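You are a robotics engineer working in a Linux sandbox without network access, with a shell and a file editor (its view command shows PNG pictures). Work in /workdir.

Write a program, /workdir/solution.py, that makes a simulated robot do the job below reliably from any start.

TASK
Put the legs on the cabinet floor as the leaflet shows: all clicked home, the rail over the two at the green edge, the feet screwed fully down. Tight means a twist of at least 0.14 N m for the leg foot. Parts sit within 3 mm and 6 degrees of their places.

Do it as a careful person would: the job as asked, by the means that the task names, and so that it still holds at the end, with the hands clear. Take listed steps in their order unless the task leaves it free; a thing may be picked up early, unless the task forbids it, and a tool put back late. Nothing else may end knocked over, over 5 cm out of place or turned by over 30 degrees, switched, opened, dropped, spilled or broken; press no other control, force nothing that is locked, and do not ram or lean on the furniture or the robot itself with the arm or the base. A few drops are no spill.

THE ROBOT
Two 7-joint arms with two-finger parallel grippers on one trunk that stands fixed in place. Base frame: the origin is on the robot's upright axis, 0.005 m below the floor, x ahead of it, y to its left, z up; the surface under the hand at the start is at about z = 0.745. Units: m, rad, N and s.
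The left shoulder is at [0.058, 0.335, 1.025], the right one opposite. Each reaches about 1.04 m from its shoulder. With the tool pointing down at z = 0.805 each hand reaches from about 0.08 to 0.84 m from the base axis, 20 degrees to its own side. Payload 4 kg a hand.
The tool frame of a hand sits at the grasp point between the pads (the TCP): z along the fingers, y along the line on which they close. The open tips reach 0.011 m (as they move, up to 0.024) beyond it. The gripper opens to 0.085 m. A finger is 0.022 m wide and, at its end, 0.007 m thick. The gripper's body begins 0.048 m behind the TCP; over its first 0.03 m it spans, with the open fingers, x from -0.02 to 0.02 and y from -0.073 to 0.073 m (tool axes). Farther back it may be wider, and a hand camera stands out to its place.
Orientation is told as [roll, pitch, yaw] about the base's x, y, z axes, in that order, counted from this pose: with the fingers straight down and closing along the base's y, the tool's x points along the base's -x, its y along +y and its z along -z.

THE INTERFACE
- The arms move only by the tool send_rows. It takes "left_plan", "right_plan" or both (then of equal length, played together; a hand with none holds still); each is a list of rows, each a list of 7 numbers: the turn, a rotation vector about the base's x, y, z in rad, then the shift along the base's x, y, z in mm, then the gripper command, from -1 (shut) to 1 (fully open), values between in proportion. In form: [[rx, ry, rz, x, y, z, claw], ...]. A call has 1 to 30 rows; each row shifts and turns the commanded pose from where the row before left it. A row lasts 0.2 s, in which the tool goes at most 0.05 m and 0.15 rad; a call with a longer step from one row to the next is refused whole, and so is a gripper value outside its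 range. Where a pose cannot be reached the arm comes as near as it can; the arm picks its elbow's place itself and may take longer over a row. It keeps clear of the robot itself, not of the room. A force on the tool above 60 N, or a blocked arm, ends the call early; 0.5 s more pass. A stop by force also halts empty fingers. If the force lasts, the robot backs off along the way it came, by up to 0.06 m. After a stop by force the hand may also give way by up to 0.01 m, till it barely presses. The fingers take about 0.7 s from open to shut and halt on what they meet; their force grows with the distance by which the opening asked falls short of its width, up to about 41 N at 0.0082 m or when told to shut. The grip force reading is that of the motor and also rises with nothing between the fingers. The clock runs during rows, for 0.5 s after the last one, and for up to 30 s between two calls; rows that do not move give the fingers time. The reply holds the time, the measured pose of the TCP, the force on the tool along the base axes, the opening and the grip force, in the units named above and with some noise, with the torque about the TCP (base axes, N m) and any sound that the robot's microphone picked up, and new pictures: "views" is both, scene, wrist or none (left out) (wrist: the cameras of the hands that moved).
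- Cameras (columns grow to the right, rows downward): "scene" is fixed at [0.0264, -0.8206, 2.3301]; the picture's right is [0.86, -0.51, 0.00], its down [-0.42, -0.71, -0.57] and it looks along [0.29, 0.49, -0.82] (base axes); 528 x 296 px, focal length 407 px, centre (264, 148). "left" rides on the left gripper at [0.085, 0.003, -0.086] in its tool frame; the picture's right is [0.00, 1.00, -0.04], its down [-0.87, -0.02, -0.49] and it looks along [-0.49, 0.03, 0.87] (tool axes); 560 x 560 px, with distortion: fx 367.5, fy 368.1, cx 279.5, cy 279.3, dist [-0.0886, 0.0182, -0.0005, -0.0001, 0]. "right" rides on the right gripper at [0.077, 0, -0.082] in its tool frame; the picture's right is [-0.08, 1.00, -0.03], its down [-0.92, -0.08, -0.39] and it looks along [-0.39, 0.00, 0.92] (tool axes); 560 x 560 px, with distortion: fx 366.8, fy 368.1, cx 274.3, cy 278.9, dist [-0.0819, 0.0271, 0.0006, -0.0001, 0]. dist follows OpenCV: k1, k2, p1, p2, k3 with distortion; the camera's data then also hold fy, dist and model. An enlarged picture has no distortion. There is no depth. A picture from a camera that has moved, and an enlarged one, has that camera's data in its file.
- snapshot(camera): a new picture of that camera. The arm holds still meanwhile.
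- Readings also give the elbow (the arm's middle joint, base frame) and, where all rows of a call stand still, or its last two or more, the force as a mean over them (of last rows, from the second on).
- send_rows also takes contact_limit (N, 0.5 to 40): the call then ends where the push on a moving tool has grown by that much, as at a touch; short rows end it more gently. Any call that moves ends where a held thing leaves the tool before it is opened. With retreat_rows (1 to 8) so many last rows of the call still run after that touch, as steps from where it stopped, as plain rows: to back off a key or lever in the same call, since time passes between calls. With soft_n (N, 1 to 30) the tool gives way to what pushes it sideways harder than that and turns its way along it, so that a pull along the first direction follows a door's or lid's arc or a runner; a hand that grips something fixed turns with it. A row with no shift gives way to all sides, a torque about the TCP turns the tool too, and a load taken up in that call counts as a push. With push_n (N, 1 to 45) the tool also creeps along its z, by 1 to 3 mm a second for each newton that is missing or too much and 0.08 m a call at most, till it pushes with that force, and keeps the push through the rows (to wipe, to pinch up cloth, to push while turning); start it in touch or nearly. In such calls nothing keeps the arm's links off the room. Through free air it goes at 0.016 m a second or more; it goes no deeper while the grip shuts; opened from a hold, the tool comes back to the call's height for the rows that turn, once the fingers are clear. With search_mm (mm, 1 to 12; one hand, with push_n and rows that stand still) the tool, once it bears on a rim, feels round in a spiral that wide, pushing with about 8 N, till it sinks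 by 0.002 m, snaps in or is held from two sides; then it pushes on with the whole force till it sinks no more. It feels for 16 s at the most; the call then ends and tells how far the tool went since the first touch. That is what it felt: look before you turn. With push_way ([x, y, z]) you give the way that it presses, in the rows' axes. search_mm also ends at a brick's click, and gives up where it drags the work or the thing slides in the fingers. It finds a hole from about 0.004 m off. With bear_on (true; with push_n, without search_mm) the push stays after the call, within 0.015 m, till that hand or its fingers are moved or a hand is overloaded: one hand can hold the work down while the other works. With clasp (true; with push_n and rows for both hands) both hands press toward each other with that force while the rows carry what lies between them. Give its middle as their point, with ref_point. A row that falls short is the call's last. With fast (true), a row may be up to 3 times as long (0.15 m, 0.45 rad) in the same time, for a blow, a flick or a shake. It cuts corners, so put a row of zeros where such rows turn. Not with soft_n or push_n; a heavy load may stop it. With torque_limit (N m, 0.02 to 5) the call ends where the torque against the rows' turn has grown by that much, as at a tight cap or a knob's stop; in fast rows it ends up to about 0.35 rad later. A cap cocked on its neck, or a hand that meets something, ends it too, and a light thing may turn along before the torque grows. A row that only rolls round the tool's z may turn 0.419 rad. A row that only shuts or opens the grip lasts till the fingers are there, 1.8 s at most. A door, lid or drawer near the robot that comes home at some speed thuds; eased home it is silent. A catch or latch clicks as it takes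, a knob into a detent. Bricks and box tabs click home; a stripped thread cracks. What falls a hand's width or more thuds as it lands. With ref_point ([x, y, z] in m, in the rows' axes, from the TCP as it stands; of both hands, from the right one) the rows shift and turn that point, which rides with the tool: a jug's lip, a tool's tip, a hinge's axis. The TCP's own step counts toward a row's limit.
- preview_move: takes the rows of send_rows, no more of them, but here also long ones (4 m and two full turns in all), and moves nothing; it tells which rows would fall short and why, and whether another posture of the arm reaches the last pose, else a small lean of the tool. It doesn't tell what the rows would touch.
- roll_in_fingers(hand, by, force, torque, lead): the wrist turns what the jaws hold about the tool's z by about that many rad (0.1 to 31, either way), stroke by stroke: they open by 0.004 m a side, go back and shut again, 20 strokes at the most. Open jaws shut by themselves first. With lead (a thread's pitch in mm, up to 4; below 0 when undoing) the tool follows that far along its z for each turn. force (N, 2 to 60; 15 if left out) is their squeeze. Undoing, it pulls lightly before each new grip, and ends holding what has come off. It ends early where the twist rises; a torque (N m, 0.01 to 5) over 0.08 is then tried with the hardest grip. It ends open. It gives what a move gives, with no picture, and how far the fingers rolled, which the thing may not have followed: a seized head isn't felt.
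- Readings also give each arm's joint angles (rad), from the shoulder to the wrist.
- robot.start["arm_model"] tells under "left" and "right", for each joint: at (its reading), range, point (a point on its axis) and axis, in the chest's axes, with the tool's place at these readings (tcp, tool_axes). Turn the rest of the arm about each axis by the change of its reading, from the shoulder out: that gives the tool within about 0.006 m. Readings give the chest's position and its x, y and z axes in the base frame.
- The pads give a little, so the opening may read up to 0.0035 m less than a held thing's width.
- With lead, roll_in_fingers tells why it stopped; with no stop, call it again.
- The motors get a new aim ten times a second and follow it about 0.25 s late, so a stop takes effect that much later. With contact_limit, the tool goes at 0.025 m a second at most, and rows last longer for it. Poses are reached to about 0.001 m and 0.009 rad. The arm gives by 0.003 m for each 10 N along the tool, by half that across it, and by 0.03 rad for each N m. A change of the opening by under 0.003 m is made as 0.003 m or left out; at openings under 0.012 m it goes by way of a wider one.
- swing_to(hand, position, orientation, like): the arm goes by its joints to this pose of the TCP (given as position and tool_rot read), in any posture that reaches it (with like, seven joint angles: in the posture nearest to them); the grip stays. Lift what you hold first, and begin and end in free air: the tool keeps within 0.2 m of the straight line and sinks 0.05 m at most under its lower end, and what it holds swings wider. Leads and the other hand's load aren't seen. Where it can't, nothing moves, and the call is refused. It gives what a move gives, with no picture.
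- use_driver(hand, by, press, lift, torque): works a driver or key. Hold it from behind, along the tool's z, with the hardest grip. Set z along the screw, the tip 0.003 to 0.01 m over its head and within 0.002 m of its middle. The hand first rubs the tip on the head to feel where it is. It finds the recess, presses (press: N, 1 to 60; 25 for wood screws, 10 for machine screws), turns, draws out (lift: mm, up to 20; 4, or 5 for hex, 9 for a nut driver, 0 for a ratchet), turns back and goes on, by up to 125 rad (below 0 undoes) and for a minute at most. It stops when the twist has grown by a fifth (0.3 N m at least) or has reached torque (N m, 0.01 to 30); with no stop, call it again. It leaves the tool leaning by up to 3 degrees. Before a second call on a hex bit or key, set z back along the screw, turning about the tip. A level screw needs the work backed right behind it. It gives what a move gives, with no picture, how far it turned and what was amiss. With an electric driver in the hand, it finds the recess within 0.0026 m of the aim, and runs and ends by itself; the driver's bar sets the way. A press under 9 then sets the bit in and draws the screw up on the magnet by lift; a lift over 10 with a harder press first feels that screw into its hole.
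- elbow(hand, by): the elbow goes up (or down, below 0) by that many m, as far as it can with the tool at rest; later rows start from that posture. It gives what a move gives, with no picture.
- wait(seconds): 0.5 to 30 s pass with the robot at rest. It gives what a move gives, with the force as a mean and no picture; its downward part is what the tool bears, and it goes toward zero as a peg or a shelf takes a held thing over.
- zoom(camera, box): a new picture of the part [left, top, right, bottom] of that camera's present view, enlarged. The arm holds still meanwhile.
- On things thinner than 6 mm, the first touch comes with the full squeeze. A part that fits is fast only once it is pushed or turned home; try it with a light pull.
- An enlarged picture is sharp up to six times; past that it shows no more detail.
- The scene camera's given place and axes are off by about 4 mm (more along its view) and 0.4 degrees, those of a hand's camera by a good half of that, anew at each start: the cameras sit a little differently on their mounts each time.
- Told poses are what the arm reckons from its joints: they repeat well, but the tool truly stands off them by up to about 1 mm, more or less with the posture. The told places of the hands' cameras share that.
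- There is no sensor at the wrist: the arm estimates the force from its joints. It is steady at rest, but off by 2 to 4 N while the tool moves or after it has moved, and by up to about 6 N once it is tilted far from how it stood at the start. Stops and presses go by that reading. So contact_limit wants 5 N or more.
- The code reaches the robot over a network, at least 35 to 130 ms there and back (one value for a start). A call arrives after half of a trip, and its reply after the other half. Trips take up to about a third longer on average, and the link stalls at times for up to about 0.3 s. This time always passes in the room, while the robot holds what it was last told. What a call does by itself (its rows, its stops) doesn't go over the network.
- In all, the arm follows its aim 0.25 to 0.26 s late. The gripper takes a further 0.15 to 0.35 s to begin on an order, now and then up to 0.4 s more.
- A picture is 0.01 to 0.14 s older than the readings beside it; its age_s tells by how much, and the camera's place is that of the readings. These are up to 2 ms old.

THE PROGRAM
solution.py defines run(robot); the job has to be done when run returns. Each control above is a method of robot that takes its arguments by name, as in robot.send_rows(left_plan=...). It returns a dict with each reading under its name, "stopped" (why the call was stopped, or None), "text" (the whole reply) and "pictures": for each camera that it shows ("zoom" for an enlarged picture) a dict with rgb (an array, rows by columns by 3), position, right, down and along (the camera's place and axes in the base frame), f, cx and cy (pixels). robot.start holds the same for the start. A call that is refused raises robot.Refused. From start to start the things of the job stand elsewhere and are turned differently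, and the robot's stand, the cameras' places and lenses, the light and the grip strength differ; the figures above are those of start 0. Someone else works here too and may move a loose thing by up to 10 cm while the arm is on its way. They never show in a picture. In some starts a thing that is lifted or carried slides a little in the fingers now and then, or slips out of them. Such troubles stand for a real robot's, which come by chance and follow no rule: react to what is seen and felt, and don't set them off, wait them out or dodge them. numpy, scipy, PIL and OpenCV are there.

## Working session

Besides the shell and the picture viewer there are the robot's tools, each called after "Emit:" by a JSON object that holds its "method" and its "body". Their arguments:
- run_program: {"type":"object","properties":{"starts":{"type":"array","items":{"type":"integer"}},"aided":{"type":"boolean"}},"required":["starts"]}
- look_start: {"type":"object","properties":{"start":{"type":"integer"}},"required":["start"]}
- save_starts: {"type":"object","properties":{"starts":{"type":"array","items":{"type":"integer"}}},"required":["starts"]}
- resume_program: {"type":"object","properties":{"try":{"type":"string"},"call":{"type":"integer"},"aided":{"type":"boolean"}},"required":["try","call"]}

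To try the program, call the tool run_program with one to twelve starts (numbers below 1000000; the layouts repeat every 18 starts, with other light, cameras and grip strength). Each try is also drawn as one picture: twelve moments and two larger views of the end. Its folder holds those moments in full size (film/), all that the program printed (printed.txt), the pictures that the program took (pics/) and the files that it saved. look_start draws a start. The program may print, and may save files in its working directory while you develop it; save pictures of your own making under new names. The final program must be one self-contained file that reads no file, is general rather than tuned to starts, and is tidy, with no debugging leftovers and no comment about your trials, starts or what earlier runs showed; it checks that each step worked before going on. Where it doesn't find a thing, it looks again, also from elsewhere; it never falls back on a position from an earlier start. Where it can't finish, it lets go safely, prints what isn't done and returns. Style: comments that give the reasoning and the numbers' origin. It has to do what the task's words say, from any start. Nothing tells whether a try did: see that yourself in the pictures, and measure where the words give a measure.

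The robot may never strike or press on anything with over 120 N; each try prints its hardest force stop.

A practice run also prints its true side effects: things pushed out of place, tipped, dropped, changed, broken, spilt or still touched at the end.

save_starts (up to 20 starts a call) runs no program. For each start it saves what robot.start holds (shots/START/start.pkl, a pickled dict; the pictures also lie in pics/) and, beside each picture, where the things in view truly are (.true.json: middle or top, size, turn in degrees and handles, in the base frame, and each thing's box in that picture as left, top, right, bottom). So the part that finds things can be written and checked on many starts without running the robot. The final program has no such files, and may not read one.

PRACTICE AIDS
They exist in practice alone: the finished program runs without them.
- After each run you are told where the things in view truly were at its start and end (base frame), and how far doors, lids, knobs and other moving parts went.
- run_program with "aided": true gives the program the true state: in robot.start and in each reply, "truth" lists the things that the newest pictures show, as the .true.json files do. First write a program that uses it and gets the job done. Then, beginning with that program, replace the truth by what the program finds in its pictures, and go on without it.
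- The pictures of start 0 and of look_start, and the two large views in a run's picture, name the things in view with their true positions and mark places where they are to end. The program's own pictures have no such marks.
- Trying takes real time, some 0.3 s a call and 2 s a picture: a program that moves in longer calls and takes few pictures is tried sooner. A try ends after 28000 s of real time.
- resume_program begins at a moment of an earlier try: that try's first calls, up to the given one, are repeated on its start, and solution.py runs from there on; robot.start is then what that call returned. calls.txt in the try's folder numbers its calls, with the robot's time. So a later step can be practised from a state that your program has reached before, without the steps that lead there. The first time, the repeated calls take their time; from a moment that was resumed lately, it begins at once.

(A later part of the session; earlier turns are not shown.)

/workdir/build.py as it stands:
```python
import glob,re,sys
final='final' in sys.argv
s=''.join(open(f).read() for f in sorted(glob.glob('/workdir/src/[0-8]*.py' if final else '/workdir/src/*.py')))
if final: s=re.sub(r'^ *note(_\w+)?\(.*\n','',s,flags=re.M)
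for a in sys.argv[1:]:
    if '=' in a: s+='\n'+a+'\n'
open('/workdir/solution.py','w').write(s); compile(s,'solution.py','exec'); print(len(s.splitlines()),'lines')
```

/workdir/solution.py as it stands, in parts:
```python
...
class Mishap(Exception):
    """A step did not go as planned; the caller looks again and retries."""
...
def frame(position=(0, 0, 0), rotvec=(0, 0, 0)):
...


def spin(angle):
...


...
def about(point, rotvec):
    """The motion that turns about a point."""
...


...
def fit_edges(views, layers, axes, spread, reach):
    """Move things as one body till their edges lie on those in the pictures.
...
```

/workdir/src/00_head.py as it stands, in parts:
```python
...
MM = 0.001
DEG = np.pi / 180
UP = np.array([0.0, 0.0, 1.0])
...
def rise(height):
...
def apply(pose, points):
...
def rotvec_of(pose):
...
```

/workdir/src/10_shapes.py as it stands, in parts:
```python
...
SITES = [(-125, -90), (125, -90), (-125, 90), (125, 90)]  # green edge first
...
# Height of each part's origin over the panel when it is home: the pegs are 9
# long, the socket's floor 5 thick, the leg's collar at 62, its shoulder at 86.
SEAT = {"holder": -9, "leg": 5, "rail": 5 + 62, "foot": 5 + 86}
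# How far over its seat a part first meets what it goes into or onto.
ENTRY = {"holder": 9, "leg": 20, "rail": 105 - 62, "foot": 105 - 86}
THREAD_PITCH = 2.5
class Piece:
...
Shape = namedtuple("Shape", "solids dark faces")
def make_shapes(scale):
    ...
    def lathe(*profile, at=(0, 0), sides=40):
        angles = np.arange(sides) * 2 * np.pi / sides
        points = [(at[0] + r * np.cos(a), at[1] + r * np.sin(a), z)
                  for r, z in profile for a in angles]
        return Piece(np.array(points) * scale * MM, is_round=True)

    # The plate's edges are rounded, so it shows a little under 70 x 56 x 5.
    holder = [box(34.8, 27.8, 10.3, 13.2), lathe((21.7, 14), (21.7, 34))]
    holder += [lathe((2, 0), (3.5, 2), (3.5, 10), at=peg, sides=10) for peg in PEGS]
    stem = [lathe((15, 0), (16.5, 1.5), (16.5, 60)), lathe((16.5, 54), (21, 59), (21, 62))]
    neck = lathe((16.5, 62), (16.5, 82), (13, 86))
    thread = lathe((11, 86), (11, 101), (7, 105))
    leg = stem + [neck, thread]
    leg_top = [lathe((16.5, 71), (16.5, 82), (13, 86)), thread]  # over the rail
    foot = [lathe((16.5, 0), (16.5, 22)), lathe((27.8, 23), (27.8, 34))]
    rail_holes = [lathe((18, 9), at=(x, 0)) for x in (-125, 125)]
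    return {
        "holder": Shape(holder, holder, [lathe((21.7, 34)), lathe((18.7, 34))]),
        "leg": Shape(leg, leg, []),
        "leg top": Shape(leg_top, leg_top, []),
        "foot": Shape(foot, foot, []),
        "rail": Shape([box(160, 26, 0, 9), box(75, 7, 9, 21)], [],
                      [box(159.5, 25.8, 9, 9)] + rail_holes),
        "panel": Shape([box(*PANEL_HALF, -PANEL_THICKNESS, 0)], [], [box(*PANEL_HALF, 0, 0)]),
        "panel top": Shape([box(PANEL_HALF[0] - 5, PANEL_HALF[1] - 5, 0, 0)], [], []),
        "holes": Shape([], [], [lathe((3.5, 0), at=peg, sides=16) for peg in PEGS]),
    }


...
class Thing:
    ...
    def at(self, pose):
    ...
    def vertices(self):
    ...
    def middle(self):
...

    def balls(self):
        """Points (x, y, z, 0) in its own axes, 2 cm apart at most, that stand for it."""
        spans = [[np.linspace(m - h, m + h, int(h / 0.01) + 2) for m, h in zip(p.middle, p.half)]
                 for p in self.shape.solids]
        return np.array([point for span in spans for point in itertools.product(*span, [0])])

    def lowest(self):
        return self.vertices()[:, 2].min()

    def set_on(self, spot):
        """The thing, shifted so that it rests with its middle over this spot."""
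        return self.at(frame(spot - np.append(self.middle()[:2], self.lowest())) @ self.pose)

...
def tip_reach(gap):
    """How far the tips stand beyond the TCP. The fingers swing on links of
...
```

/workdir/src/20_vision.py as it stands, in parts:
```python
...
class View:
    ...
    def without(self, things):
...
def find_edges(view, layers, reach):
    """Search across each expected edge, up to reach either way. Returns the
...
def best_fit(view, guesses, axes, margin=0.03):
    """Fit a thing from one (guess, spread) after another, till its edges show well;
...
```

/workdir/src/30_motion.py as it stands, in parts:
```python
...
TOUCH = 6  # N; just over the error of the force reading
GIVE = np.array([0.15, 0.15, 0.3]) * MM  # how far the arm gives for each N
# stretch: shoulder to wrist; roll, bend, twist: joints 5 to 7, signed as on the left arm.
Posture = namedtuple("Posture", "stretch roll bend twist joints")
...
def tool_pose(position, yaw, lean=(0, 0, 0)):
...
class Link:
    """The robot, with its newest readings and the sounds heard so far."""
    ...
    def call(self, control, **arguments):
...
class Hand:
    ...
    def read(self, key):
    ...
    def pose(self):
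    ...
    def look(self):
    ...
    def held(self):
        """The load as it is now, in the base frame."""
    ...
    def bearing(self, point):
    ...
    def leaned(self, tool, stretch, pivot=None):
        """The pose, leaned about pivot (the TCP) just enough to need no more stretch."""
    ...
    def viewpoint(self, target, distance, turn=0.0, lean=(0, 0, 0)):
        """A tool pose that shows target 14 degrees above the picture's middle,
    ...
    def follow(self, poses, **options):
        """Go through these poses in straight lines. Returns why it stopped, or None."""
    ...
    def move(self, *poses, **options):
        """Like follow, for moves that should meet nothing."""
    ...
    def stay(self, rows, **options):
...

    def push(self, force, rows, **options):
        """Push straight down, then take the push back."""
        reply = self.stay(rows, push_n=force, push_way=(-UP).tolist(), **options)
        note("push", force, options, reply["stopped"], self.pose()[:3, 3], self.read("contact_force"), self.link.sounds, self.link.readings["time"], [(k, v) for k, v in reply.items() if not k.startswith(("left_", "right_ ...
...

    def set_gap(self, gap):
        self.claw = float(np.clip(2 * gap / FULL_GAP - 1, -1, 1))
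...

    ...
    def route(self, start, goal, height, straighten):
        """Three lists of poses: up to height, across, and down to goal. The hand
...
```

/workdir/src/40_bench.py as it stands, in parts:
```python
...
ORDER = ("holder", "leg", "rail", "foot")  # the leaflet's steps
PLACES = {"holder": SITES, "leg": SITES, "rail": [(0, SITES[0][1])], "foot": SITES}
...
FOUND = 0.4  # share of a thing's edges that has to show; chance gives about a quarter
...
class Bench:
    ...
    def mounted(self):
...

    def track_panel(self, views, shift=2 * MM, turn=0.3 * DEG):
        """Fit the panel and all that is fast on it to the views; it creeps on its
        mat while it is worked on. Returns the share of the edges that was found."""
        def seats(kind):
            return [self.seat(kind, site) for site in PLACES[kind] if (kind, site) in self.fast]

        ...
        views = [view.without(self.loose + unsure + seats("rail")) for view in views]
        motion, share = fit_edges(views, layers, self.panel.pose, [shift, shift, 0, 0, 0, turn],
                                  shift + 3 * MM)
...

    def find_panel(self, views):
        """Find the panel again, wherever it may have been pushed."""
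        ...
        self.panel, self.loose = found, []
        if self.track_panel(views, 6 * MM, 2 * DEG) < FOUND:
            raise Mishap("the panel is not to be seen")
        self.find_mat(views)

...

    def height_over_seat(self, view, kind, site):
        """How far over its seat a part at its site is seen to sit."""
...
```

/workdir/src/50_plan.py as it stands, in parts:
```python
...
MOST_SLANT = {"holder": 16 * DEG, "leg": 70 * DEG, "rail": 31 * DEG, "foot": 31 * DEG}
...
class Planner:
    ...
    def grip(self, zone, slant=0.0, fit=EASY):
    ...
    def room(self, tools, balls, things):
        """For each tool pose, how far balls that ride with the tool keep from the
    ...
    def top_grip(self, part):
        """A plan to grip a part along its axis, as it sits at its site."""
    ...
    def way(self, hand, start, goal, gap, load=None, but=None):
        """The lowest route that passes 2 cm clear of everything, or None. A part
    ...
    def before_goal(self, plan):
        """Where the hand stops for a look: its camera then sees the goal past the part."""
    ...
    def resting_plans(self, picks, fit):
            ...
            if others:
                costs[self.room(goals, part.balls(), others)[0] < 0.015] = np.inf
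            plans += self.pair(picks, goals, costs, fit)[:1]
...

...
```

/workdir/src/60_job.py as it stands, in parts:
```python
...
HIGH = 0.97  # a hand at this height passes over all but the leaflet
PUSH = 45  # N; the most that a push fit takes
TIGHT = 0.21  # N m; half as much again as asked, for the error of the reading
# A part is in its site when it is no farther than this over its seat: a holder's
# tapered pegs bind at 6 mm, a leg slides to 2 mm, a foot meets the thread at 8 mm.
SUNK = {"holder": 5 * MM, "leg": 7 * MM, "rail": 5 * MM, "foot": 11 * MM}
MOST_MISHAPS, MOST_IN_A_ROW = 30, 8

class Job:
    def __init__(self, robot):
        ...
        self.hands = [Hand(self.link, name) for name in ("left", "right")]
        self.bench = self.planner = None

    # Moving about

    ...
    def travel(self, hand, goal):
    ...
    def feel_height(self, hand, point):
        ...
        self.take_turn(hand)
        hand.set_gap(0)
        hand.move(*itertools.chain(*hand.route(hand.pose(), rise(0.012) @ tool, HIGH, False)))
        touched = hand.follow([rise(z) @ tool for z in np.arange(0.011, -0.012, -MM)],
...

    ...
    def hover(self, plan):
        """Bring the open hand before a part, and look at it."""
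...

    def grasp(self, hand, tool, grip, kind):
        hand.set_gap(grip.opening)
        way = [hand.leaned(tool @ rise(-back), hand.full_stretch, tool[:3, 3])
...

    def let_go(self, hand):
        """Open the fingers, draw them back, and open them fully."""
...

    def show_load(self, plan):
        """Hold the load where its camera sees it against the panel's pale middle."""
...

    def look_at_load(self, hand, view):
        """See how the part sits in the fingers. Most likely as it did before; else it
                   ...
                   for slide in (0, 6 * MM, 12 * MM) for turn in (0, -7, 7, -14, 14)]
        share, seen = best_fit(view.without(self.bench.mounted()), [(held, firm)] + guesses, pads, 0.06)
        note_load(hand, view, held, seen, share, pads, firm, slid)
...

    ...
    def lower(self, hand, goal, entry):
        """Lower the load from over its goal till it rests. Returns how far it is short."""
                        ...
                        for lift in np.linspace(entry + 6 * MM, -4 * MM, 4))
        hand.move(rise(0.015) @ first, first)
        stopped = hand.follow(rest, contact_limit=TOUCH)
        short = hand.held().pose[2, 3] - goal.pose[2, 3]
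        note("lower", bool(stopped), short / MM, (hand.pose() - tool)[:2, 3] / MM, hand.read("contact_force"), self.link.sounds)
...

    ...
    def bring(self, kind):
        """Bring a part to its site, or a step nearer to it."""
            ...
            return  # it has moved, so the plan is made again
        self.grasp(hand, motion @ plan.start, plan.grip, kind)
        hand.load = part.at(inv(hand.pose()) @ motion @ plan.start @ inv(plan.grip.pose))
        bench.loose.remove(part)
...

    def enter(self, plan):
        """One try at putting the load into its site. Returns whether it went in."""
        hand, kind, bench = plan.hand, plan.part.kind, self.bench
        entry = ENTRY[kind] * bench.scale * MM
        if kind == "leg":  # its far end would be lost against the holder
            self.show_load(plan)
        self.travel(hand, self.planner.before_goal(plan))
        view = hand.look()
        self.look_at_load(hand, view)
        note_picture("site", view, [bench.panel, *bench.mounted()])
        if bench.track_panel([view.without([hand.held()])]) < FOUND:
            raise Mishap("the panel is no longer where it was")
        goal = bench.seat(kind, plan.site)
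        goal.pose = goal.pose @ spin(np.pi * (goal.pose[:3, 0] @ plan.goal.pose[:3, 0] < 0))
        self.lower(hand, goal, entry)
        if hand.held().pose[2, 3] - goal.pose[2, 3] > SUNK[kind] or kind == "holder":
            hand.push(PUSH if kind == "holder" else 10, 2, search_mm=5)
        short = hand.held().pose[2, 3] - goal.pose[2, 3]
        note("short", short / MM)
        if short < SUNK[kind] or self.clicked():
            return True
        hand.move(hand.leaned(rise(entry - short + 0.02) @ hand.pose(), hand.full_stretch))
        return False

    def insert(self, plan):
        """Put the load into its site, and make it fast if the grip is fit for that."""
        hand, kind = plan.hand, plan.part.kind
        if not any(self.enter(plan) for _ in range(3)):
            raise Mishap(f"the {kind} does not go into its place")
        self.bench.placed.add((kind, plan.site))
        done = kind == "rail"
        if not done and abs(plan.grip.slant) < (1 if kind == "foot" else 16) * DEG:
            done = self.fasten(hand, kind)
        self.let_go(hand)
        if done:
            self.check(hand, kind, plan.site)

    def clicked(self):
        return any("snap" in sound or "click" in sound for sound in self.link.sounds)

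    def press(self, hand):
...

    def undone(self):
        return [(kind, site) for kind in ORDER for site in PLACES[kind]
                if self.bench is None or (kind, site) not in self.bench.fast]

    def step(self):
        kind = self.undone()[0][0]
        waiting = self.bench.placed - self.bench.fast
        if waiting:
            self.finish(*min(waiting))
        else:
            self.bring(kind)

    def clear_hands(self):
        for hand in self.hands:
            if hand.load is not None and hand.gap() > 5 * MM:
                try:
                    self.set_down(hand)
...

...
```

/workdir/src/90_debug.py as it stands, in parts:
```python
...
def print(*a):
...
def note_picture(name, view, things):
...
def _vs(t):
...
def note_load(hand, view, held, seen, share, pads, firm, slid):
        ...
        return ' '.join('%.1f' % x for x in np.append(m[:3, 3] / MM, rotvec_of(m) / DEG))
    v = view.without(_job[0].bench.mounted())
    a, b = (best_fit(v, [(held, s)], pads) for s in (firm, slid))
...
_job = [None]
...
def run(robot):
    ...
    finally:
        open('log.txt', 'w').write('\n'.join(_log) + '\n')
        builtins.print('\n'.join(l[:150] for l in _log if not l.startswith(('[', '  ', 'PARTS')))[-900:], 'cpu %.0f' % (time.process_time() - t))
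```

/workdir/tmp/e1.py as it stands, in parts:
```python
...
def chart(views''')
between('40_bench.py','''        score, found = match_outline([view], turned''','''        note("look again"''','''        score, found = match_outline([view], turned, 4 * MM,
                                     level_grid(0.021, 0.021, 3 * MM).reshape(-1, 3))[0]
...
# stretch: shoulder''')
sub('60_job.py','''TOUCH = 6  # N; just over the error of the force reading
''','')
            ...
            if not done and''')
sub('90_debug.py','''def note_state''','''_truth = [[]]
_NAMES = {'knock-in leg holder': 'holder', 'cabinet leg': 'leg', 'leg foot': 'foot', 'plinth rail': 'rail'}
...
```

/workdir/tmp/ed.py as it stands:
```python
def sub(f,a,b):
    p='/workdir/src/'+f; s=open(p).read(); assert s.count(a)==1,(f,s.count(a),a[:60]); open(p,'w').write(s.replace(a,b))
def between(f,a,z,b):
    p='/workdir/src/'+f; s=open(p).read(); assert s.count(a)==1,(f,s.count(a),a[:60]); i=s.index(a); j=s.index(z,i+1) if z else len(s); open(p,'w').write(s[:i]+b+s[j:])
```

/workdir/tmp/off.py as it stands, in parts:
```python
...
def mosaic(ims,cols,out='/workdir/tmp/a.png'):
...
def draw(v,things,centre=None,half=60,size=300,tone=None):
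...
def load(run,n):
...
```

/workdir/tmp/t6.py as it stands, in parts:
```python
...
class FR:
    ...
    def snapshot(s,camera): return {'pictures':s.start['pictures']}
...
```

View /workdir/tmp/a.png

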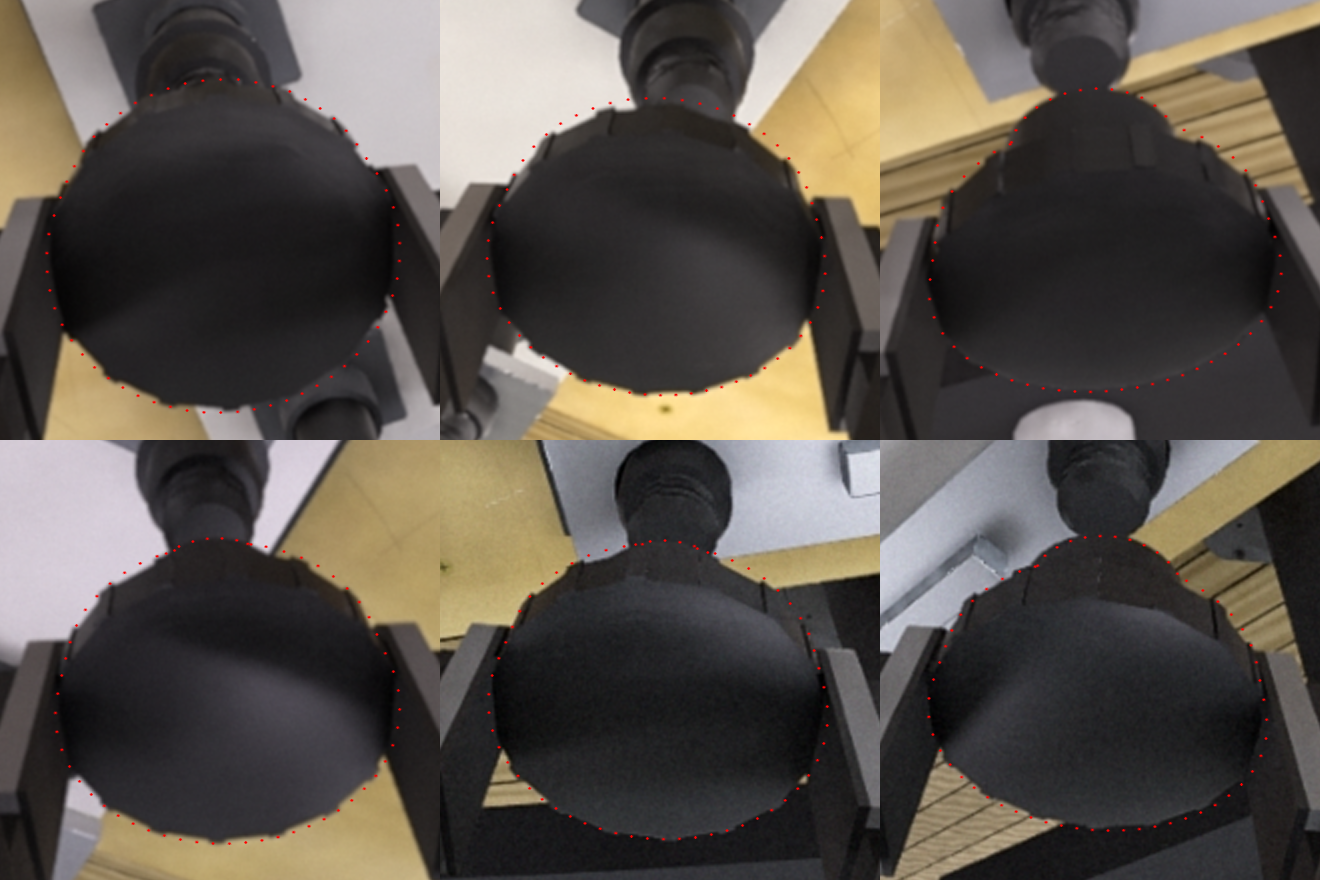

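```bash
cd /workdir && python3 -W ignore tmp/t8.py holder | awk '{for(i=4;i<=11;i++) if($i!="nan"){s[i]+=$i;n[i]++}} END{for(i=4;i<=11;i++) printf "%.2f(%d) ", s[i]/n[i], n[i]; print ""}'; cat > tmp/t9.py <<'EOF'
exec(open('/workdir/tmp/off.py').read())
ims=[];R=[]
for run in ['012_start%d'%s for s in range(4)]:
    prev=''
    for f in sorted(glob.glob(f'/workdir/runs/{run}/d*.pkl')):
        p,prev=prev,f
        if not ('load' in f and 'again' in p): continue
        n=int(f.split('/')[-1][1:4]); v,T,b=load(run,n)
        if T[0].kind!='leg': continue
        t=T[1]; sh,t=best_fit(v,[(t,[.0007,.0007,.0005,.005,.005,.01])],v.tool)
        if sh<0.6: continue
        P,N,O,px=find_edges(v.without(b.mounted()),[[t]],0.003)
        L=apply(inv(t.pose),P)/b.scale*1000; R+=list(zip(L[:,2],np.hypot(L[:,0],L[:,1]),(N@t.pose[:3,2]),O*1000))
        ims.append(draw(v,[t],half=150,size=440))
R=np.array(R); R=R[~np.isnan(R[:,3])]
for lo,hi in [(-1,.5),(.5,2),(2,30),(30,54),(54,58.5),(58.5,59.5),(59.5,61.5),(61.5,62.5),(62.5,81),(81,83),(83,87),(87,100),(100,102),(102,104.5),(104.5,106)]:
    m=(R[:,0]>=lo)&(R[:,0]<hi)
    if m.any(): print(lo,hi,m.sum(),'nz %.2f off %.2f sd %.2f'%(R[m,2].mean(),np.median(R[m,3]),R[m,3].std()))
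print(len(ims)); mosaic(ims[1::3][:6],3)
EOF
python3 -W ignore tmp/t9.py
```

```text
-0.36(16) -0.39(16) -0.54(10) 0.20(16) 0.24(16) 0.16(16) -0.10(7) -0.43(16) 
-1 0.5 114 nz -0.84 off 0.07 sd 0.22
0.5 2 154 nz -0.28 off 0.06 sd 0.38
2 30 305 nz 0.00 off 0.03 sd 0.45
30 54 221 nz -0.01 off 0.05 sd 0.43
54 58.5 54 nz -0.63 off 0.03 sd 0.26
58.5 59.5 53 nz -0.30 off -0.22 sd 0.41
59.5 61.5 14 nz -0.00 off -0.24 sd 0.23
61.5 62.5 62 nz 0.12 off -0.09 sd 0.49
81 83 56 nz 0.29 off 0.34 sd 1.02
83 87 41 nz 0.69 off -0.27 sd 0.81
87 100 123 nz -0.00 off 0.49 sd 0.55
100 102 114 nz 0.39 off 0.49 sd 0.70
102 104.5 33 nz 0.71 off 0.30 sd 0.79
104.5 106 82 nz 0.85 off 0.34 sd 1.10
19
```

View /workdir/tmp/a.png

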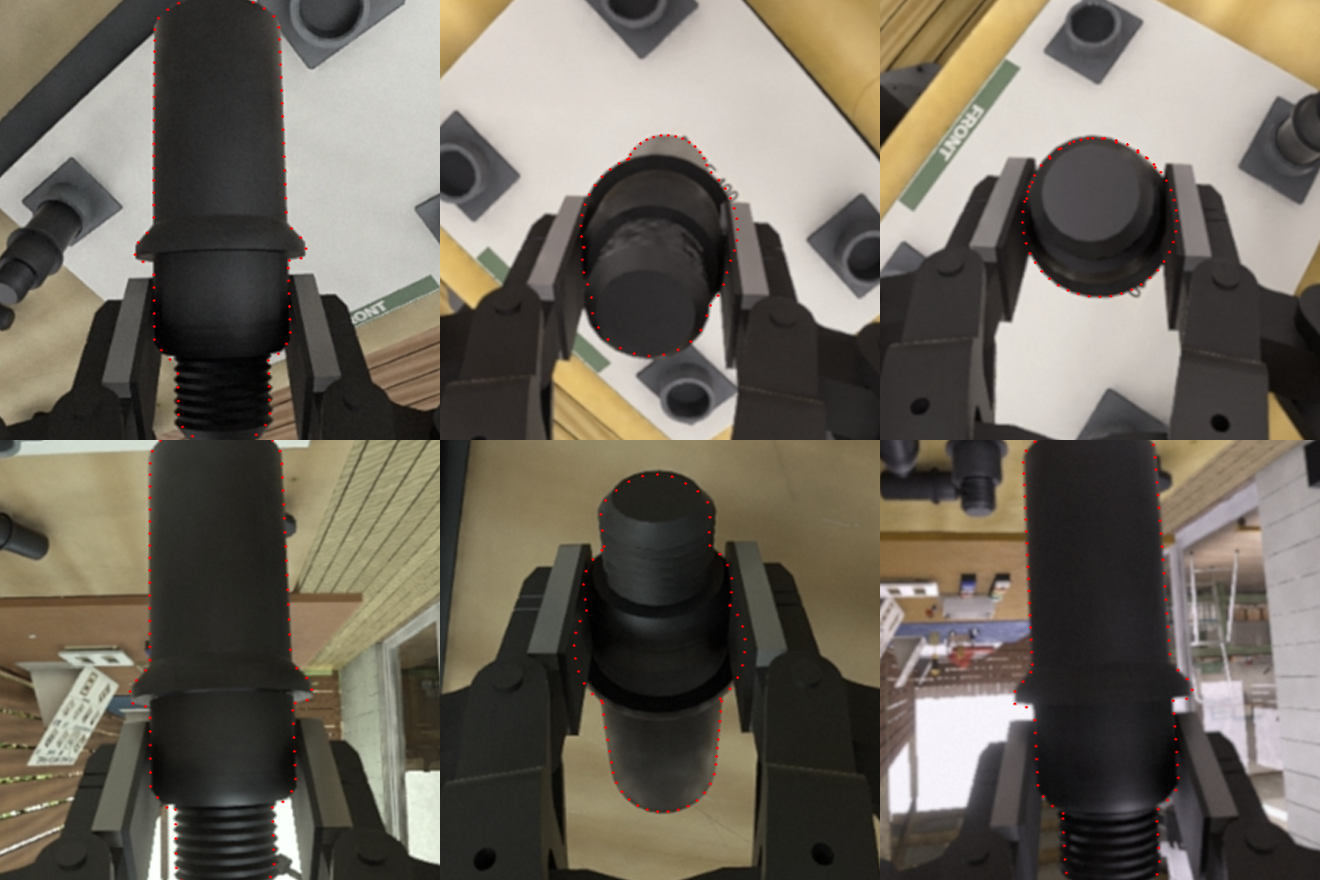

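```bash
cd /workdir && ./lg 012 0 150 | grep -v -e PARTS -e after -e eased -e STOPPED -e residual -e 'HEARD snap' | grep -B5 -A1 -e 'no clear' -e slipped; echo; ./lg 012 2 150 | grep -v -e PARTS -e after -e eased -e STOPPED -e residual -e 'HEARD snap' -e grasp -e gap | grep -B7 -A4 -e 'does not sit'; grep -h 'in hand' runs/012_start[02]/log.txt | awk '{ if ($5!=$13) print}' | cut -c1-150 | sed 's/  */ /g'
```

```text
[348] height leg (-125, -90) 0.742 1.6
[348] PLAN 610.9 right leg [0.591 0.466 0.764] slant -45.0 to (125, 90) cost -10.9
[353] look again leg 0.998 0.944 [-0.072 -0.276 0. ] -0.000
[355] grasp [-0.265 0.128 0.429]
[356] gap 0.032 0.032 [-0.1 1.4 0.3]
Looking again, because the right hand finds no clear way.
[415] track panel [4.6 -0.1] 0.084 0.852
--
[447] lower True 0.797 [0.288 -0.355] [0.1 -1.3 2. ] []
[450] PLAN 789.0 right leg [0.521 0.147 0.783] slant -60.0 to (125, -90) cost -8.3
[454] look again leg 0.647 0.947 [-0.324 -0.505 0. ] -1.381
[456] grasp [-0.400 -0.377 -0.119]
[457] gap 0.032 0.032 [1.3 -1. 0.9]
Looking again, because the leg slipped out of the fingers.

[229] track panel [2. 0.5] 0.129 0.824
[231] lower True 8.0 [-0.762 -0.096] [-1.7 1.3 1.1] []
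[232] push 45 {'search_mm': 5} [0.468 0.013 0.801] [10. -5.4 6.3] [] 472.1 ('the left tool went since the first touch', [-0.010, -0.001, -0.003])]
[235] short 4.0
[236] push 45 {'soft_n': 4} [0.467 0.013 0.795] [0.7 0.4 43. ] ['snap'] 477.6 ]
[244] track panel [2.9 -0.9] 0.276 0.394
[244] height holder (-125, -90) 0.302 -3.3
Looking again, because the holder does not sit at its place.
[298] track panel [0.666 0.294] 0.293 0.849
[298] FINISH 566.6 left holder (-125, -90)
[302] track panel [-0.399 0.485] 0.010 0.994
[302] height holder (-125, -90) 0.771 -0.795
--
[477] track panel [0.176 0.15 ] -0.198 0.849
[479] lower True 5.7 [-1.043 0.513] [0.2 -0.4 0.3] []
[479] short 5.7
[480] screw 15.9 [0.635 -0.241 0.897] [0.27 0. 0.03] []
[481] screw the twist at the wrist rose to the torque asked for 1.204 [0.635 -0.240 0.897] [0.13 0.12 0.12] []
[486] track panel [-0.003 0.331] 0.135 0.722
[486] height foot (125, 90) 0.329 -1.446
Looking again, because the foot does not sit at its place.
[536] track panel [-0.3 -3.6] 1.044 0.813
[536] FINISH 1063.7 right foot (125, 90)
[538] track panel [0.035 0.008] 0.008 0.856
[538] height foot (125, 90) 0.686 -4.0
[424] in hand leg 0.94 (0.5 -0.4 -1.7 0.1 0.5 0.1) firm 0.79 slid 0.94 (0.5 -0.4 -1.7 0.1 0.5 0.1) ERR [-0.3 -0.1 1.6] tilt 0.9/0
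[477] in hand foot 1.00 (-1.4 0.1 0.5 0.0 1.8 -0.1) firm 0.67 slid 1.00 (-1.4 0.1 0.5 0.0 1.8 -0.1) ERR [-0.3 -0.5 -0.5] tilt 1.7/0
[570] in hand foot 0.89 (-1.7 0.6 0.1 -0.4 1.8 0.6) firm 0.65 slid 0.89 (-1.7 0.6 0.1 -0.4 1.8 0.6) ERR [ 0.5 -1.2 -0.1] tilt 1.9/0
```

```bash
cd /workdir && cat > tmp/x2.py <<'EOF'

np.set_printoptions(suppress=True, precision=3)
def note(*a): pass
def run(robot):
    link = Link(robot); hand = Hand(link, "left")
    for p in ([0.477, 0.212, 0.8885], [0.663, 0.219, 0.8885]):
        p = np.array(p)
        def truth():
            T = robot.snapshot(camera="scene")["truth"] + robot.snapshot(camera="left")["truth"]
            return {t['name'][-4:]: t['yaw'] for t in T if norm(np.array(t['centre'][:2]) - p[:2]) < 0.03}
        tool = tool_pose(p + UP * (tip_reach(0.057) - 0.009), hand.bearing(p) + np.pi)
        hand.move(*itertools.chain(*hand.route(hand.pose(), tool, 1.0, False)))
        for i in range(3):
            print('err', (hand.pose() - tool)[:3, 3] / MM, rotvec_of(hand.pose() @ inv(tool)) / DEG); hand.follow([tool])
        print(truth())
        for tq in (0.21, 0.21, 0.3, 0.4, 0.6, 0.9, 1.4):
            r = link.call("roll_in_fingers", hand="left", by=1.5, torque=tq, lead=2.5)
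            print(tq, (r["stopped"] or '')[:70], r.get("fingers rolled"), truth(), link.sounds)
            if tq == 0.3 and p[0] < 0.5: print([l for l in r["text"].split('\n') if not l.startswith(('left_', 'right_', 'chest', 'truth'))])
            hand.move(tool)
        hand.set_gap(0.085); hand.move(rise(0.08) @ tool)
EOF
cat src/00_head.py src/10_shapes.py src/20_vision.py src/30_motion.py tmp/x2.py > solution.py
```

```text
(no output)
```

Emit:
{"method": "resume_program", "body": {"try": "012_start3", "call": 589, "aided": true}}

```text
start 3: the program ran to its end; ended at 1681 s after 73 calls; force stops 0; side effects: none; picture: runs/015_start3/film.png
truly, at the start (base frame, m): plinth rail middle [0.587, -0.459, 0.757], turned 179.0 degrees; knock-in leg holder middle [0.841, -0.295, 0.764], turned 68.0 degrees; knock-in leg holder middle [0.442, -0.237, 0.764], turned 88.0 degrees; knock-in leg holder middle [0.639, 0.355, 0.764], turned -77.0 degrees; knock-in leg holder middle [0.669, -0.193, 0.764], turned -175.0 degrees; cabinet leg middle [0.726, 0.347, 0.768], turned -88.0 degrees; cabinet leg middle [0.844, -0.166, 0.768], turned 39.0 degrees; cabinet leg middle [0.697, 0.456, 0.768], turned 14.0 degrees; cabinet leg middle [0.689, -0.285, 0.768], turned -15.0 degrees; leg foot middle [0.515, 0.496, 0.764], turned 5.0 degrees; leg foot middle [0.56, -0.195, 0.764], turned -103.0 degrees; leg foot middle [0.538, 0.369, 0.764], turned -85.0 degrees; leg foot middle [0.448, 0.402, 0.764], turned 84.0 degrees; cabinet floor panel middle [0.584, 0.086, 0.758], turned -88.0 degrees
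truly, at the end (base frame, m): plinth rail middle [0.481, 0.083, 0.846], turned -88.0 degrees; knock-in leg holder middle [0.477, 0.212, 0.774], turned 92.0 degrees; knock-in leg holder middle [0.487, -0.046, 0.774], turned 92.0 degrees; knock-in leg holder middle [0.663, 0.219, 0.774], turned -88.0 degrees; cabinet leg middle [0.477, 0.212, 0.826], turned -58.0 degrees; cabinet leg middle [0.487, -0.046, 0.825], turned -124.0 degrees; cabinet leg middle [0.663, 0.219, 0.826], turned 81.0 degrees; leg foot middle [0.663, 0.219, 0.877], turned 125.0 degrees; leg foot middle [0.675, -0.038, 0.878], turned 60.0 degrees; leg foot middle [0.477, 0.213, 0.877], turned 51.0 degrees; leg foot middle [0.487, -0.046, 0.877], turned 175.0 degrees; cabinet floor panel middle [0.575, 0.086, 0.758], turned -88.0 degrees; leaflet middle [0.937, 0.162, 0.884], turned -89.0 degrees
err [ 0.2   -0.4    0.201] [ 0.268  0.1   -0.15 ]
err [-0.3    0.3   -0.899] [-0.1    0.268 -0.149]
err [-0.3    0.4    0.401] [ 0.109 -0.449  0.367]
{'lder': 92.0, ' leg': -58.0, 'foot': 53.0}
0.21 the twist at the wrist rose to the torque asked for 0.035 {'lder': 92.0, ' leg': -58.0, 'foot': 50.0} []
0.21 the twist at the wrist rose to the torque asked for 0.017 {'lder': 92.0, ' leg': -58.0, 'foot': 50.0} []
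0.3 the twist at the wrist rose to the torque asked for 0.035 {'lder': 92.0, ' leg': -58.0, 'foot': 50.0} []
['time: 1523.0', 'stops so far: 1', 'fingers rolled: 0.035', 'strokes: 2', 'stopped: the twist at the wrist rose to the torque asked for']
0.4 the twist at the wrist rose to the torque asked for 0.035 {'lder': 92.0, ' leg': -58.0, 'foot': 50.0} []
0.6 the twist at the wrist rose to the torque asked for 0.035 {'lder': 92.0, ' leg': -58.0, 'foot': 52.0} []
0.9 the twist at the wrist rose to the torque asked for 0.122 {'lder': 92.0, ' leg': -58.0, 'foot': 50.0} []
1.4 the twist at the wrist rose to the torque asked for 0.175 {'lder': 92.0, ' leg': -58.0, 'foot': 51.0} []
err [ 0.7    0.2   -0.499] [ 0.059 -0.303 -0.009]
err [-0.8    0.4    0.001] [-0.228  0.335 -0.009]
err [ 0.2   -0.5    0.101] [ 0.059 -0.303 -0.009]
{'lder': -88.0, ' leg': 81.0, 'foot': 127.0}
0.21 the twist at the wrist rose to the torque asked for 0.035 {'lder': -88.0, ' leg': 81.0, 'foot': 125.0} []
0.21 the twist at the wrist rose to the torque asked for 0.035 {'lder': -88.0, ' leg': 81.0, 'foot': 125.0} []
0.3 the twist at the wrist rose to the torque asked for 0.035 {'lder': -88.0, ' leg': 81.0, 'foot': 124.0} []
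0.4 the twist at the wrist rose to the torque asked for 0.035 {'lder': -88.0, ' leg': 81.0, 'foot': 124.0} []
0.6 the twist at the wrist rose to the torque asked for 0.035 {'lder': -88.0, ' leg': 81.0, 'foot': 126.0} []
0.9 the twist at the wrist rose to the torque asked for 0.035 {'lder': -88.0, ' leg': 81.0, 'foot': 125.0} []
1.4 the twist at the wrist rose to the torque asked for 0.175 {'lder': -88.0, ' leg': 81.0, 'foot': 125.0} []
```

```bash
cd /workdir && cat > tmp/e2.py <<'EOF'
from ed import *
sub('10_shapes.py','its shoulder at 86.','its shoulder at 85.')
sub('10_shapes.py','"foot": 5 + 86}','"foot": 5 + 85}')
sub('10_shapes.py','"foot": 105 - 86}','''"foot": 105 - 85}
# A part is in its site when it is no higher than this over its seat: a holder's
# tapered pegs bind at 4 to 6, a leg slides to 2, a foot meets the thread at 5 to 9.
SUNK = {"holder": 6, "leg": 7, "rail": 5, "foot": 12}''')
between('10_shapes.py','    stem = [lathe','    rail_holes =','''    leg = [lathe((15, 0), (16.5, 1.5), (16.5, 83.5), (15, 85)),
           lathe((16.5, 54), (20.8, 59), (20.8, 62)), lathe((11.7, 85), (11.7, 102), (9, 105))]
    foot = [lathe((16.5, 0), (16.5, 22)), lathe((27.25, 23), (27.25, 34))]
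''')
sub('10_shapes.py','''        "leg top": Shape(leg_top, leg_top, []),
''','')
between('10_shapes.py','    def balls(self)','    def lowest','''    def balls(self):
        """Points (x, y, z, 0), 2 cm apart at most, that stand for it."""
        spans = [[np.linspace(m - h, m + h, int(h / 0.01) + 2) for m, h in zip(p.middle, p.half)]
                 for p in self.shape.solids]
        points = [point for span in spans for point in itertools.product(*span)]
        return np.pad(apply(self.pose, points), ((0, 0), (0, 1)))

''')
sub('50_plan.py','self.room(goals, part.balls(), others)','self.room(goals, part.at(np.eye(4)).balls(), others)')
between('30_motion.py','    def push(self','    def set_gap','''    def settle(self, goal):
        """Take out the last error. Half of it is enough: small moves overshoot as much again."""
        here = self.pose()
        turn, shift = rotvec_of(goal @ inv(here)), (goal - here)[:3, 3]
        self.follow([frame(shift / 2) @ about(here[:3, 3], turn / 2) @ here])
        note("settle", shift / MM, turn / DEG, (goal - self.pose())[:3, 3] / MM, rotvec_of(goal @ inv(self.pose())) / DEG)

    def push(self, force, **options):
        """Push straight down for a second and a half."""
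        reply = self.stay(5, push_n=force, push_way=(-UP).tolist(), **options)
        note("push", force, options, reply["stopped"], self.pose()[:3, 3], self.read("contact_force"), self.link.sounds)

    def ease_off(self, extra):
        """End a push with so many N more. The robot takes that for a touch, and then
        takes back all of its force at once, which leaves no pull to the side."""
        stopped = self.follow([rise(-depth * MM) @ self.pose() for depth in range(1, 16)], contact_limit=extra)
        note("ease", extra, bool(stopped), self.pose()[:3, 3], self.read("contact_force"), self.link.sounds)

''')
sub('30_motion.py','''GIVE = np.array([0.15, 0.15, 0.3]) * MM  # how far the arm gives for each N
''','''SOFT = 3  # N; the sideways force to which a pushing hand gives way
''')
between('40_bench.py','    def track_panel','        def seats','''    def track_panel(self, views):
        """Fit the panel and all that is fast on it to the views; it creeps on its
        mat while it is worked on, as a rule by a millimetre, at times by ten."""
''')
between('40_bench.py','        motion, share = fit_edges(views, layers, self.panel.pose','    def find_panel','''        fits = [fit_edges(views, layers, self.panel.pose, [shift, shift, 0, 0, 0, shift / 0.3],
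                          shift + 2 * MM) for shift in (2 * MM, 6 * MM, 12 * MM)]
        motion, share = next(fit for fit in fits if fit[1] > max(s for _, s in fits) - 0.02)
        note("track panel", (motion @ self.panel.pose - self.panel.pose)[:2, 3] / MM, rotvec_of(motion)[2] / DEG, np.array([s for _, s in fits]))
        if share < FOUND:
            raise Mishap("the panel is no longer where it was")
        self.panel.pose = motion @ self.panel.pose

''')
sub('40_bench.py','''        if self.track_panel(views, 6 * MM, 2 * DEG) < FOUND:
            raise Mishap("the panel is not to be seen")
''','''        self.track_panel(views)
''')
between('40_bench.py','    def height_over_seat',None,'''    def look_at_site(self, view, kind, site):
        """Where a part at its site is seen to sit, as a shift from its seat."""
        self.track_panel([view])
        seat = self.seat(kind, site)
        spread = [0.7 * MM, 0.7 * MM, 3 * MM, 0.5 * DEG, 0.5 * DEG, 0.3 * DEG]
        guesses = [(seat.at(rise(lift * MM) @ seat.pose), spread) for lift in (2, 8, 14)]
        share, seen = best_fit(view.without(self.loose), guesses, seat.pose)
        note("height", kind, site, share, (seen.middle() - seat.middle()) / MM, _vs(seen))
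        note_picture("height", view, [seen, self.panel])
        if share < FOUND:
            raise Mishap(f"the {kind} does not sit at its place")
        return seen.middle() - seat.middle()

''')
between('60_job.py','# A part is in its site','MOST_MISHAPS, MOST','')
sub('60_job.py','TIGHT = 0.21  # N m; half as much again as asked, for the error of the reading','TIGHT = 0.14 + 0.2  # N m; what is asked, and the error of the torque reading')
between('60_job.py','    def show_load','    def look_at_load','')
sub('60_job.py','best_fit(view.without(self.bench.mounted()), [(held, firm)] + guesses, pads, 0.06)','best_fit(view, [(held, firm)] + guesses, pads, margin=0.1)')
sub('90_debug.py','v = view.without(_job[0].bench.mounted())','v = view')
sub('60_job.py','''        hand.set_gap(0)
        note("gap"''','''        hand.settle(way[-1])

    def shut(self, hand, grip, kind):
        hand.set_gap(0)
        note("gap"''')
sub('60_job.py','''    def grasp(self, hand, tool, grip, kind):
''','''    def reach(self, hand, tool, grip, kind):
        """Bring the fingers from before a part to its two sides."""
''')
sub('60_job.py','''        self.grasp(hand, motion @ plan.start, plan.grip, kind)
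''','''        self.reach(hand, motion @ plan.start, plan.grip, kind)
        self.shut(hand, plan.grip, kind)
''')
sub('60_job.py','''        hand.move(rise(0.015) @ first, first)
''','''        hand.move(rise(0.015) @ first, first)
        hand.settle(first)
''')
between('60_job.py','    def enter(self','    def undone','''    def enter(self, plan):
        """One try at putting the load into its site. Returns whether it went in."""
        hand, kind, bench = plan.hand, plan.part.kind, self.bench
        entry = ENTRY[kind] * bench.scale * MM
        view = hand.look()
        self.look_at_load(hand, view)
        note_picture("site", view, [bench.panel, *bench.mounted()])
        bench.track_panel([view.without([hand.held()])])
        goal = bench.seat(kind, plan.site)
        goal.pose = goal.pose @ spin(np.pi * (goal.pose[:3, 0] @ plan.goal.pose[:3, 0] < 0))

        def is_in():
            note("short", (hand.held().pose[2, 3] - goal.pose[2, 3]) / MM)
            return hand.held().pose[2, 3] - goal.pose[2, 3] < SUNK[kind] * bench.scale * MM

        self.lower(hand, goal, entry)
        if not is_in():  # on a chamfer, it slides in by itself
            hand.push(NUDGE, soft_n=SOFT)
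            hand.ease_off(1)
        if not is_in():  # on the rim, it has to be felt in
            hand.push(NUDGE, search_mm=5)
            hand.ease_off(1)
        if is_in():
            return True
        hand.move(hand.leaned(rise(0.02) @ hand.pose(), hand.full_stretch),
                  self.planner.before_goal(plan))
        return False

    def insert(self, plan):
        """Put the load into its site, and press it home if the grip is fit for that."""
        hand, kind = plan.hand, plan.part.kind
        if not any(self.enter(plan) for _ in range(3)):
            raise Mishap(f"the {kind} does not go into its place")
        self.bench.placed.add((kind, plan.site))
        if kind in ("holder", "leg") and abs(plan.grip.slant) < MOST_SLANT["holder"]:
            self.press(hand)
            self.leave(hand, kind, plan.site)
        else:
            self.let_go(hand)

    def press(self, hand):
        """Push down till a click is heard; without one, end with 8 N to spare."""
        for _ in range(3):
            hand.push(PUSH, soft_n=SOFT)
            if any("snap" in sound or "click" in sound for sound in self.link.sounds):
                hand.ease_off(1)
                return
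        hand.ease_off(8)

    def screw(self, hand):
        """Turn a foot down, two to four turns, till it has stopped the hand twice."""
        stops = 0
        for _ in range(4):
            reply = self.link.call("roll_in_fingers", hand=hand.name, by=31, torque=TIGHT,
                                   lead=THREAD_PITCH * self.bench.scale)
            note("screw", reply["stopped"], reply.get("fingers rolled"), hand.pose()[:3, 3], hand.read("torque"), self.link.sounds)
            stops += "torque asked" in (reply["stopped"] or "")
            if stops == 2:
                return
        raise Mishap("the foot has not come tight")

    def leave(self, hand, kind, site):
        """Let go of a part that felt or sounded fast, and look whether it is down."""
        self.let_go(hand)
        hand.follow([hand.leaned(hand.pose() @ frame((0.03, 0, 0)), hand.full_stretch - 0.01)])
        self.check(hand.look(), kind, site)

    def check(self, view, kind, site):
        lift = self.bench.look_at_site(view, kind, site)[2]
        if lift > 3.5 * MM:
            raise Mishap(f"the {kind} stands {lift / MM:.0f} mm over its seat")
        self.bench.fast.add((kind, site))

    def finish(self, kind, site):
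        """Grip a part that sits at its site from straight above, and make it fast. A
        hand that leans by 2 degrees as it turns a foot levers the holder out."""
        seat = self.bench.seat(kind, site)
        plan = self.planner.top_grip(seat)
        hand = plan.hand
        note("FINISH", self.link.readings["time"], hand.name, kind, site)
        if kind == "rail":
            self.travel(hand, hand.viewpoint(seat.middle(), 0.33))
            self.check(hand.look(), kind, site)
            return
        shift = self.bench.look_at_site(self.hover(plan), kind, site)
        shift += self.bench.seat(kind, site).middle() - seat.middle()
        self.reach(hand, frame(shift) @ plan.start, plan.grip, kind)
        if kind == "foot":
            self.screw(hand)
        else:
            self.link.sounds.clear()
            self.shut(hand, plan.grip, kind)
            self.press(hand)
        self.leave(hand, kind, site)

    def prove(self, site):
        """Press on a finished leg's foot, which sets all under it home again should
        the later work have stirred it, and feel whether its height is right."""
        plan = self.planner.top_grip(self.bench.seat("foot", site))
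        hand = plan.hand
        self.bench.fast.remove(("foot", site))
        shift = self.bench.look_at_site(self.hover(plan), "foot", site)
        foot = self.bench.seat("foot", site)
        tool = plan.start.copy()
        tool[:3, 3] = np.append((foot.middle() + shift)[:2], foot.highest() + tip_reach(0))
        hand.set_gap(0)
        hand.follow([hand.leaned(rise(z) @ tool, hand.full_stretch) for z in (0.03, 0.01, -0.005)],
                    contact_limit=TOUCH)
        before = hand.pose()[2, 3] - tool[2, 3]
        self.link.sounds.clear()
        self.press(hand)
        lift = hand.pose()[2, 3] - tool[2, 3]
        note("PROVE", hand.name, site, before / MM, lift / MM)
        self.let_go(hand)
        if abs(lift) > 3 * MM:
            raise Mishap(f"a foot stands {lift / MM:.0f} mm off its height")
        self.bench.fast.add(("foot", site))
        self.proven.add(site)

''')
sub('10_shapes.py','''    def set_on(self''','''    def highest(self):
        return self.vertices()[:, 2].max()

    def set_on(self''')
sub('60_job.py','''        self.bench = self.planner = None
''','''        self.bench = self.planner = None
        self.proven = set()  # sites that have passed the last check
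''')
sub('60_job.py','PUSH = 45 ','NUDGE = 10  # N; under the force that makes a part slide in the fingers\nPUSH = 45 ')
between('60_job.py','    def undone','    def clear_hands','''    def undone(self):
        steps = [(kind, site) for kind in ORDER for site in PLACES[kind]
                 if self.bench is None or (kind, site) not in self.bench.fast]
        return steps + [("last check", site) for site in SITES if site not in self.proven]

    def step(self):
        kind, site = self.undone()[0]
        waiting = self.bench.placed - self.bench.fast
        if waiting:
            self.finish(*min(waiting))
        elif kind in ORDER:
            self.bring(kind)
        else:
            self.prove(site)

''')
sub('90_debug.py','''        open('log.txt', 'w')''','''        try:
            T = {(t['name'], tuple(t['centre'])): t for c in ('scene', 'left', 'right') for t in robot.snapshot(camera=c).get('truth') or []}
            pickle.dump(list(T.values()), open('end.pkl', 'wb'))
        except Exception: pass
        open('log.txt', 'w')''')
sub('90_debug.py','''if not l.startswith(('[', '  ', 'PARTS'))''','''if not l.startswith(('[', '  ', 'PARTS', 'Not done: the f', 'Not done: the la'))''')
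EOF
cd tmp && python3 e2.py && cd .. && python3 build.py MOST_MISHAPS=6 && python3 -m pyflakes solution.py 2>&1 | head
```

```text
1815 lines
python3.13: No module named pyflakes
```

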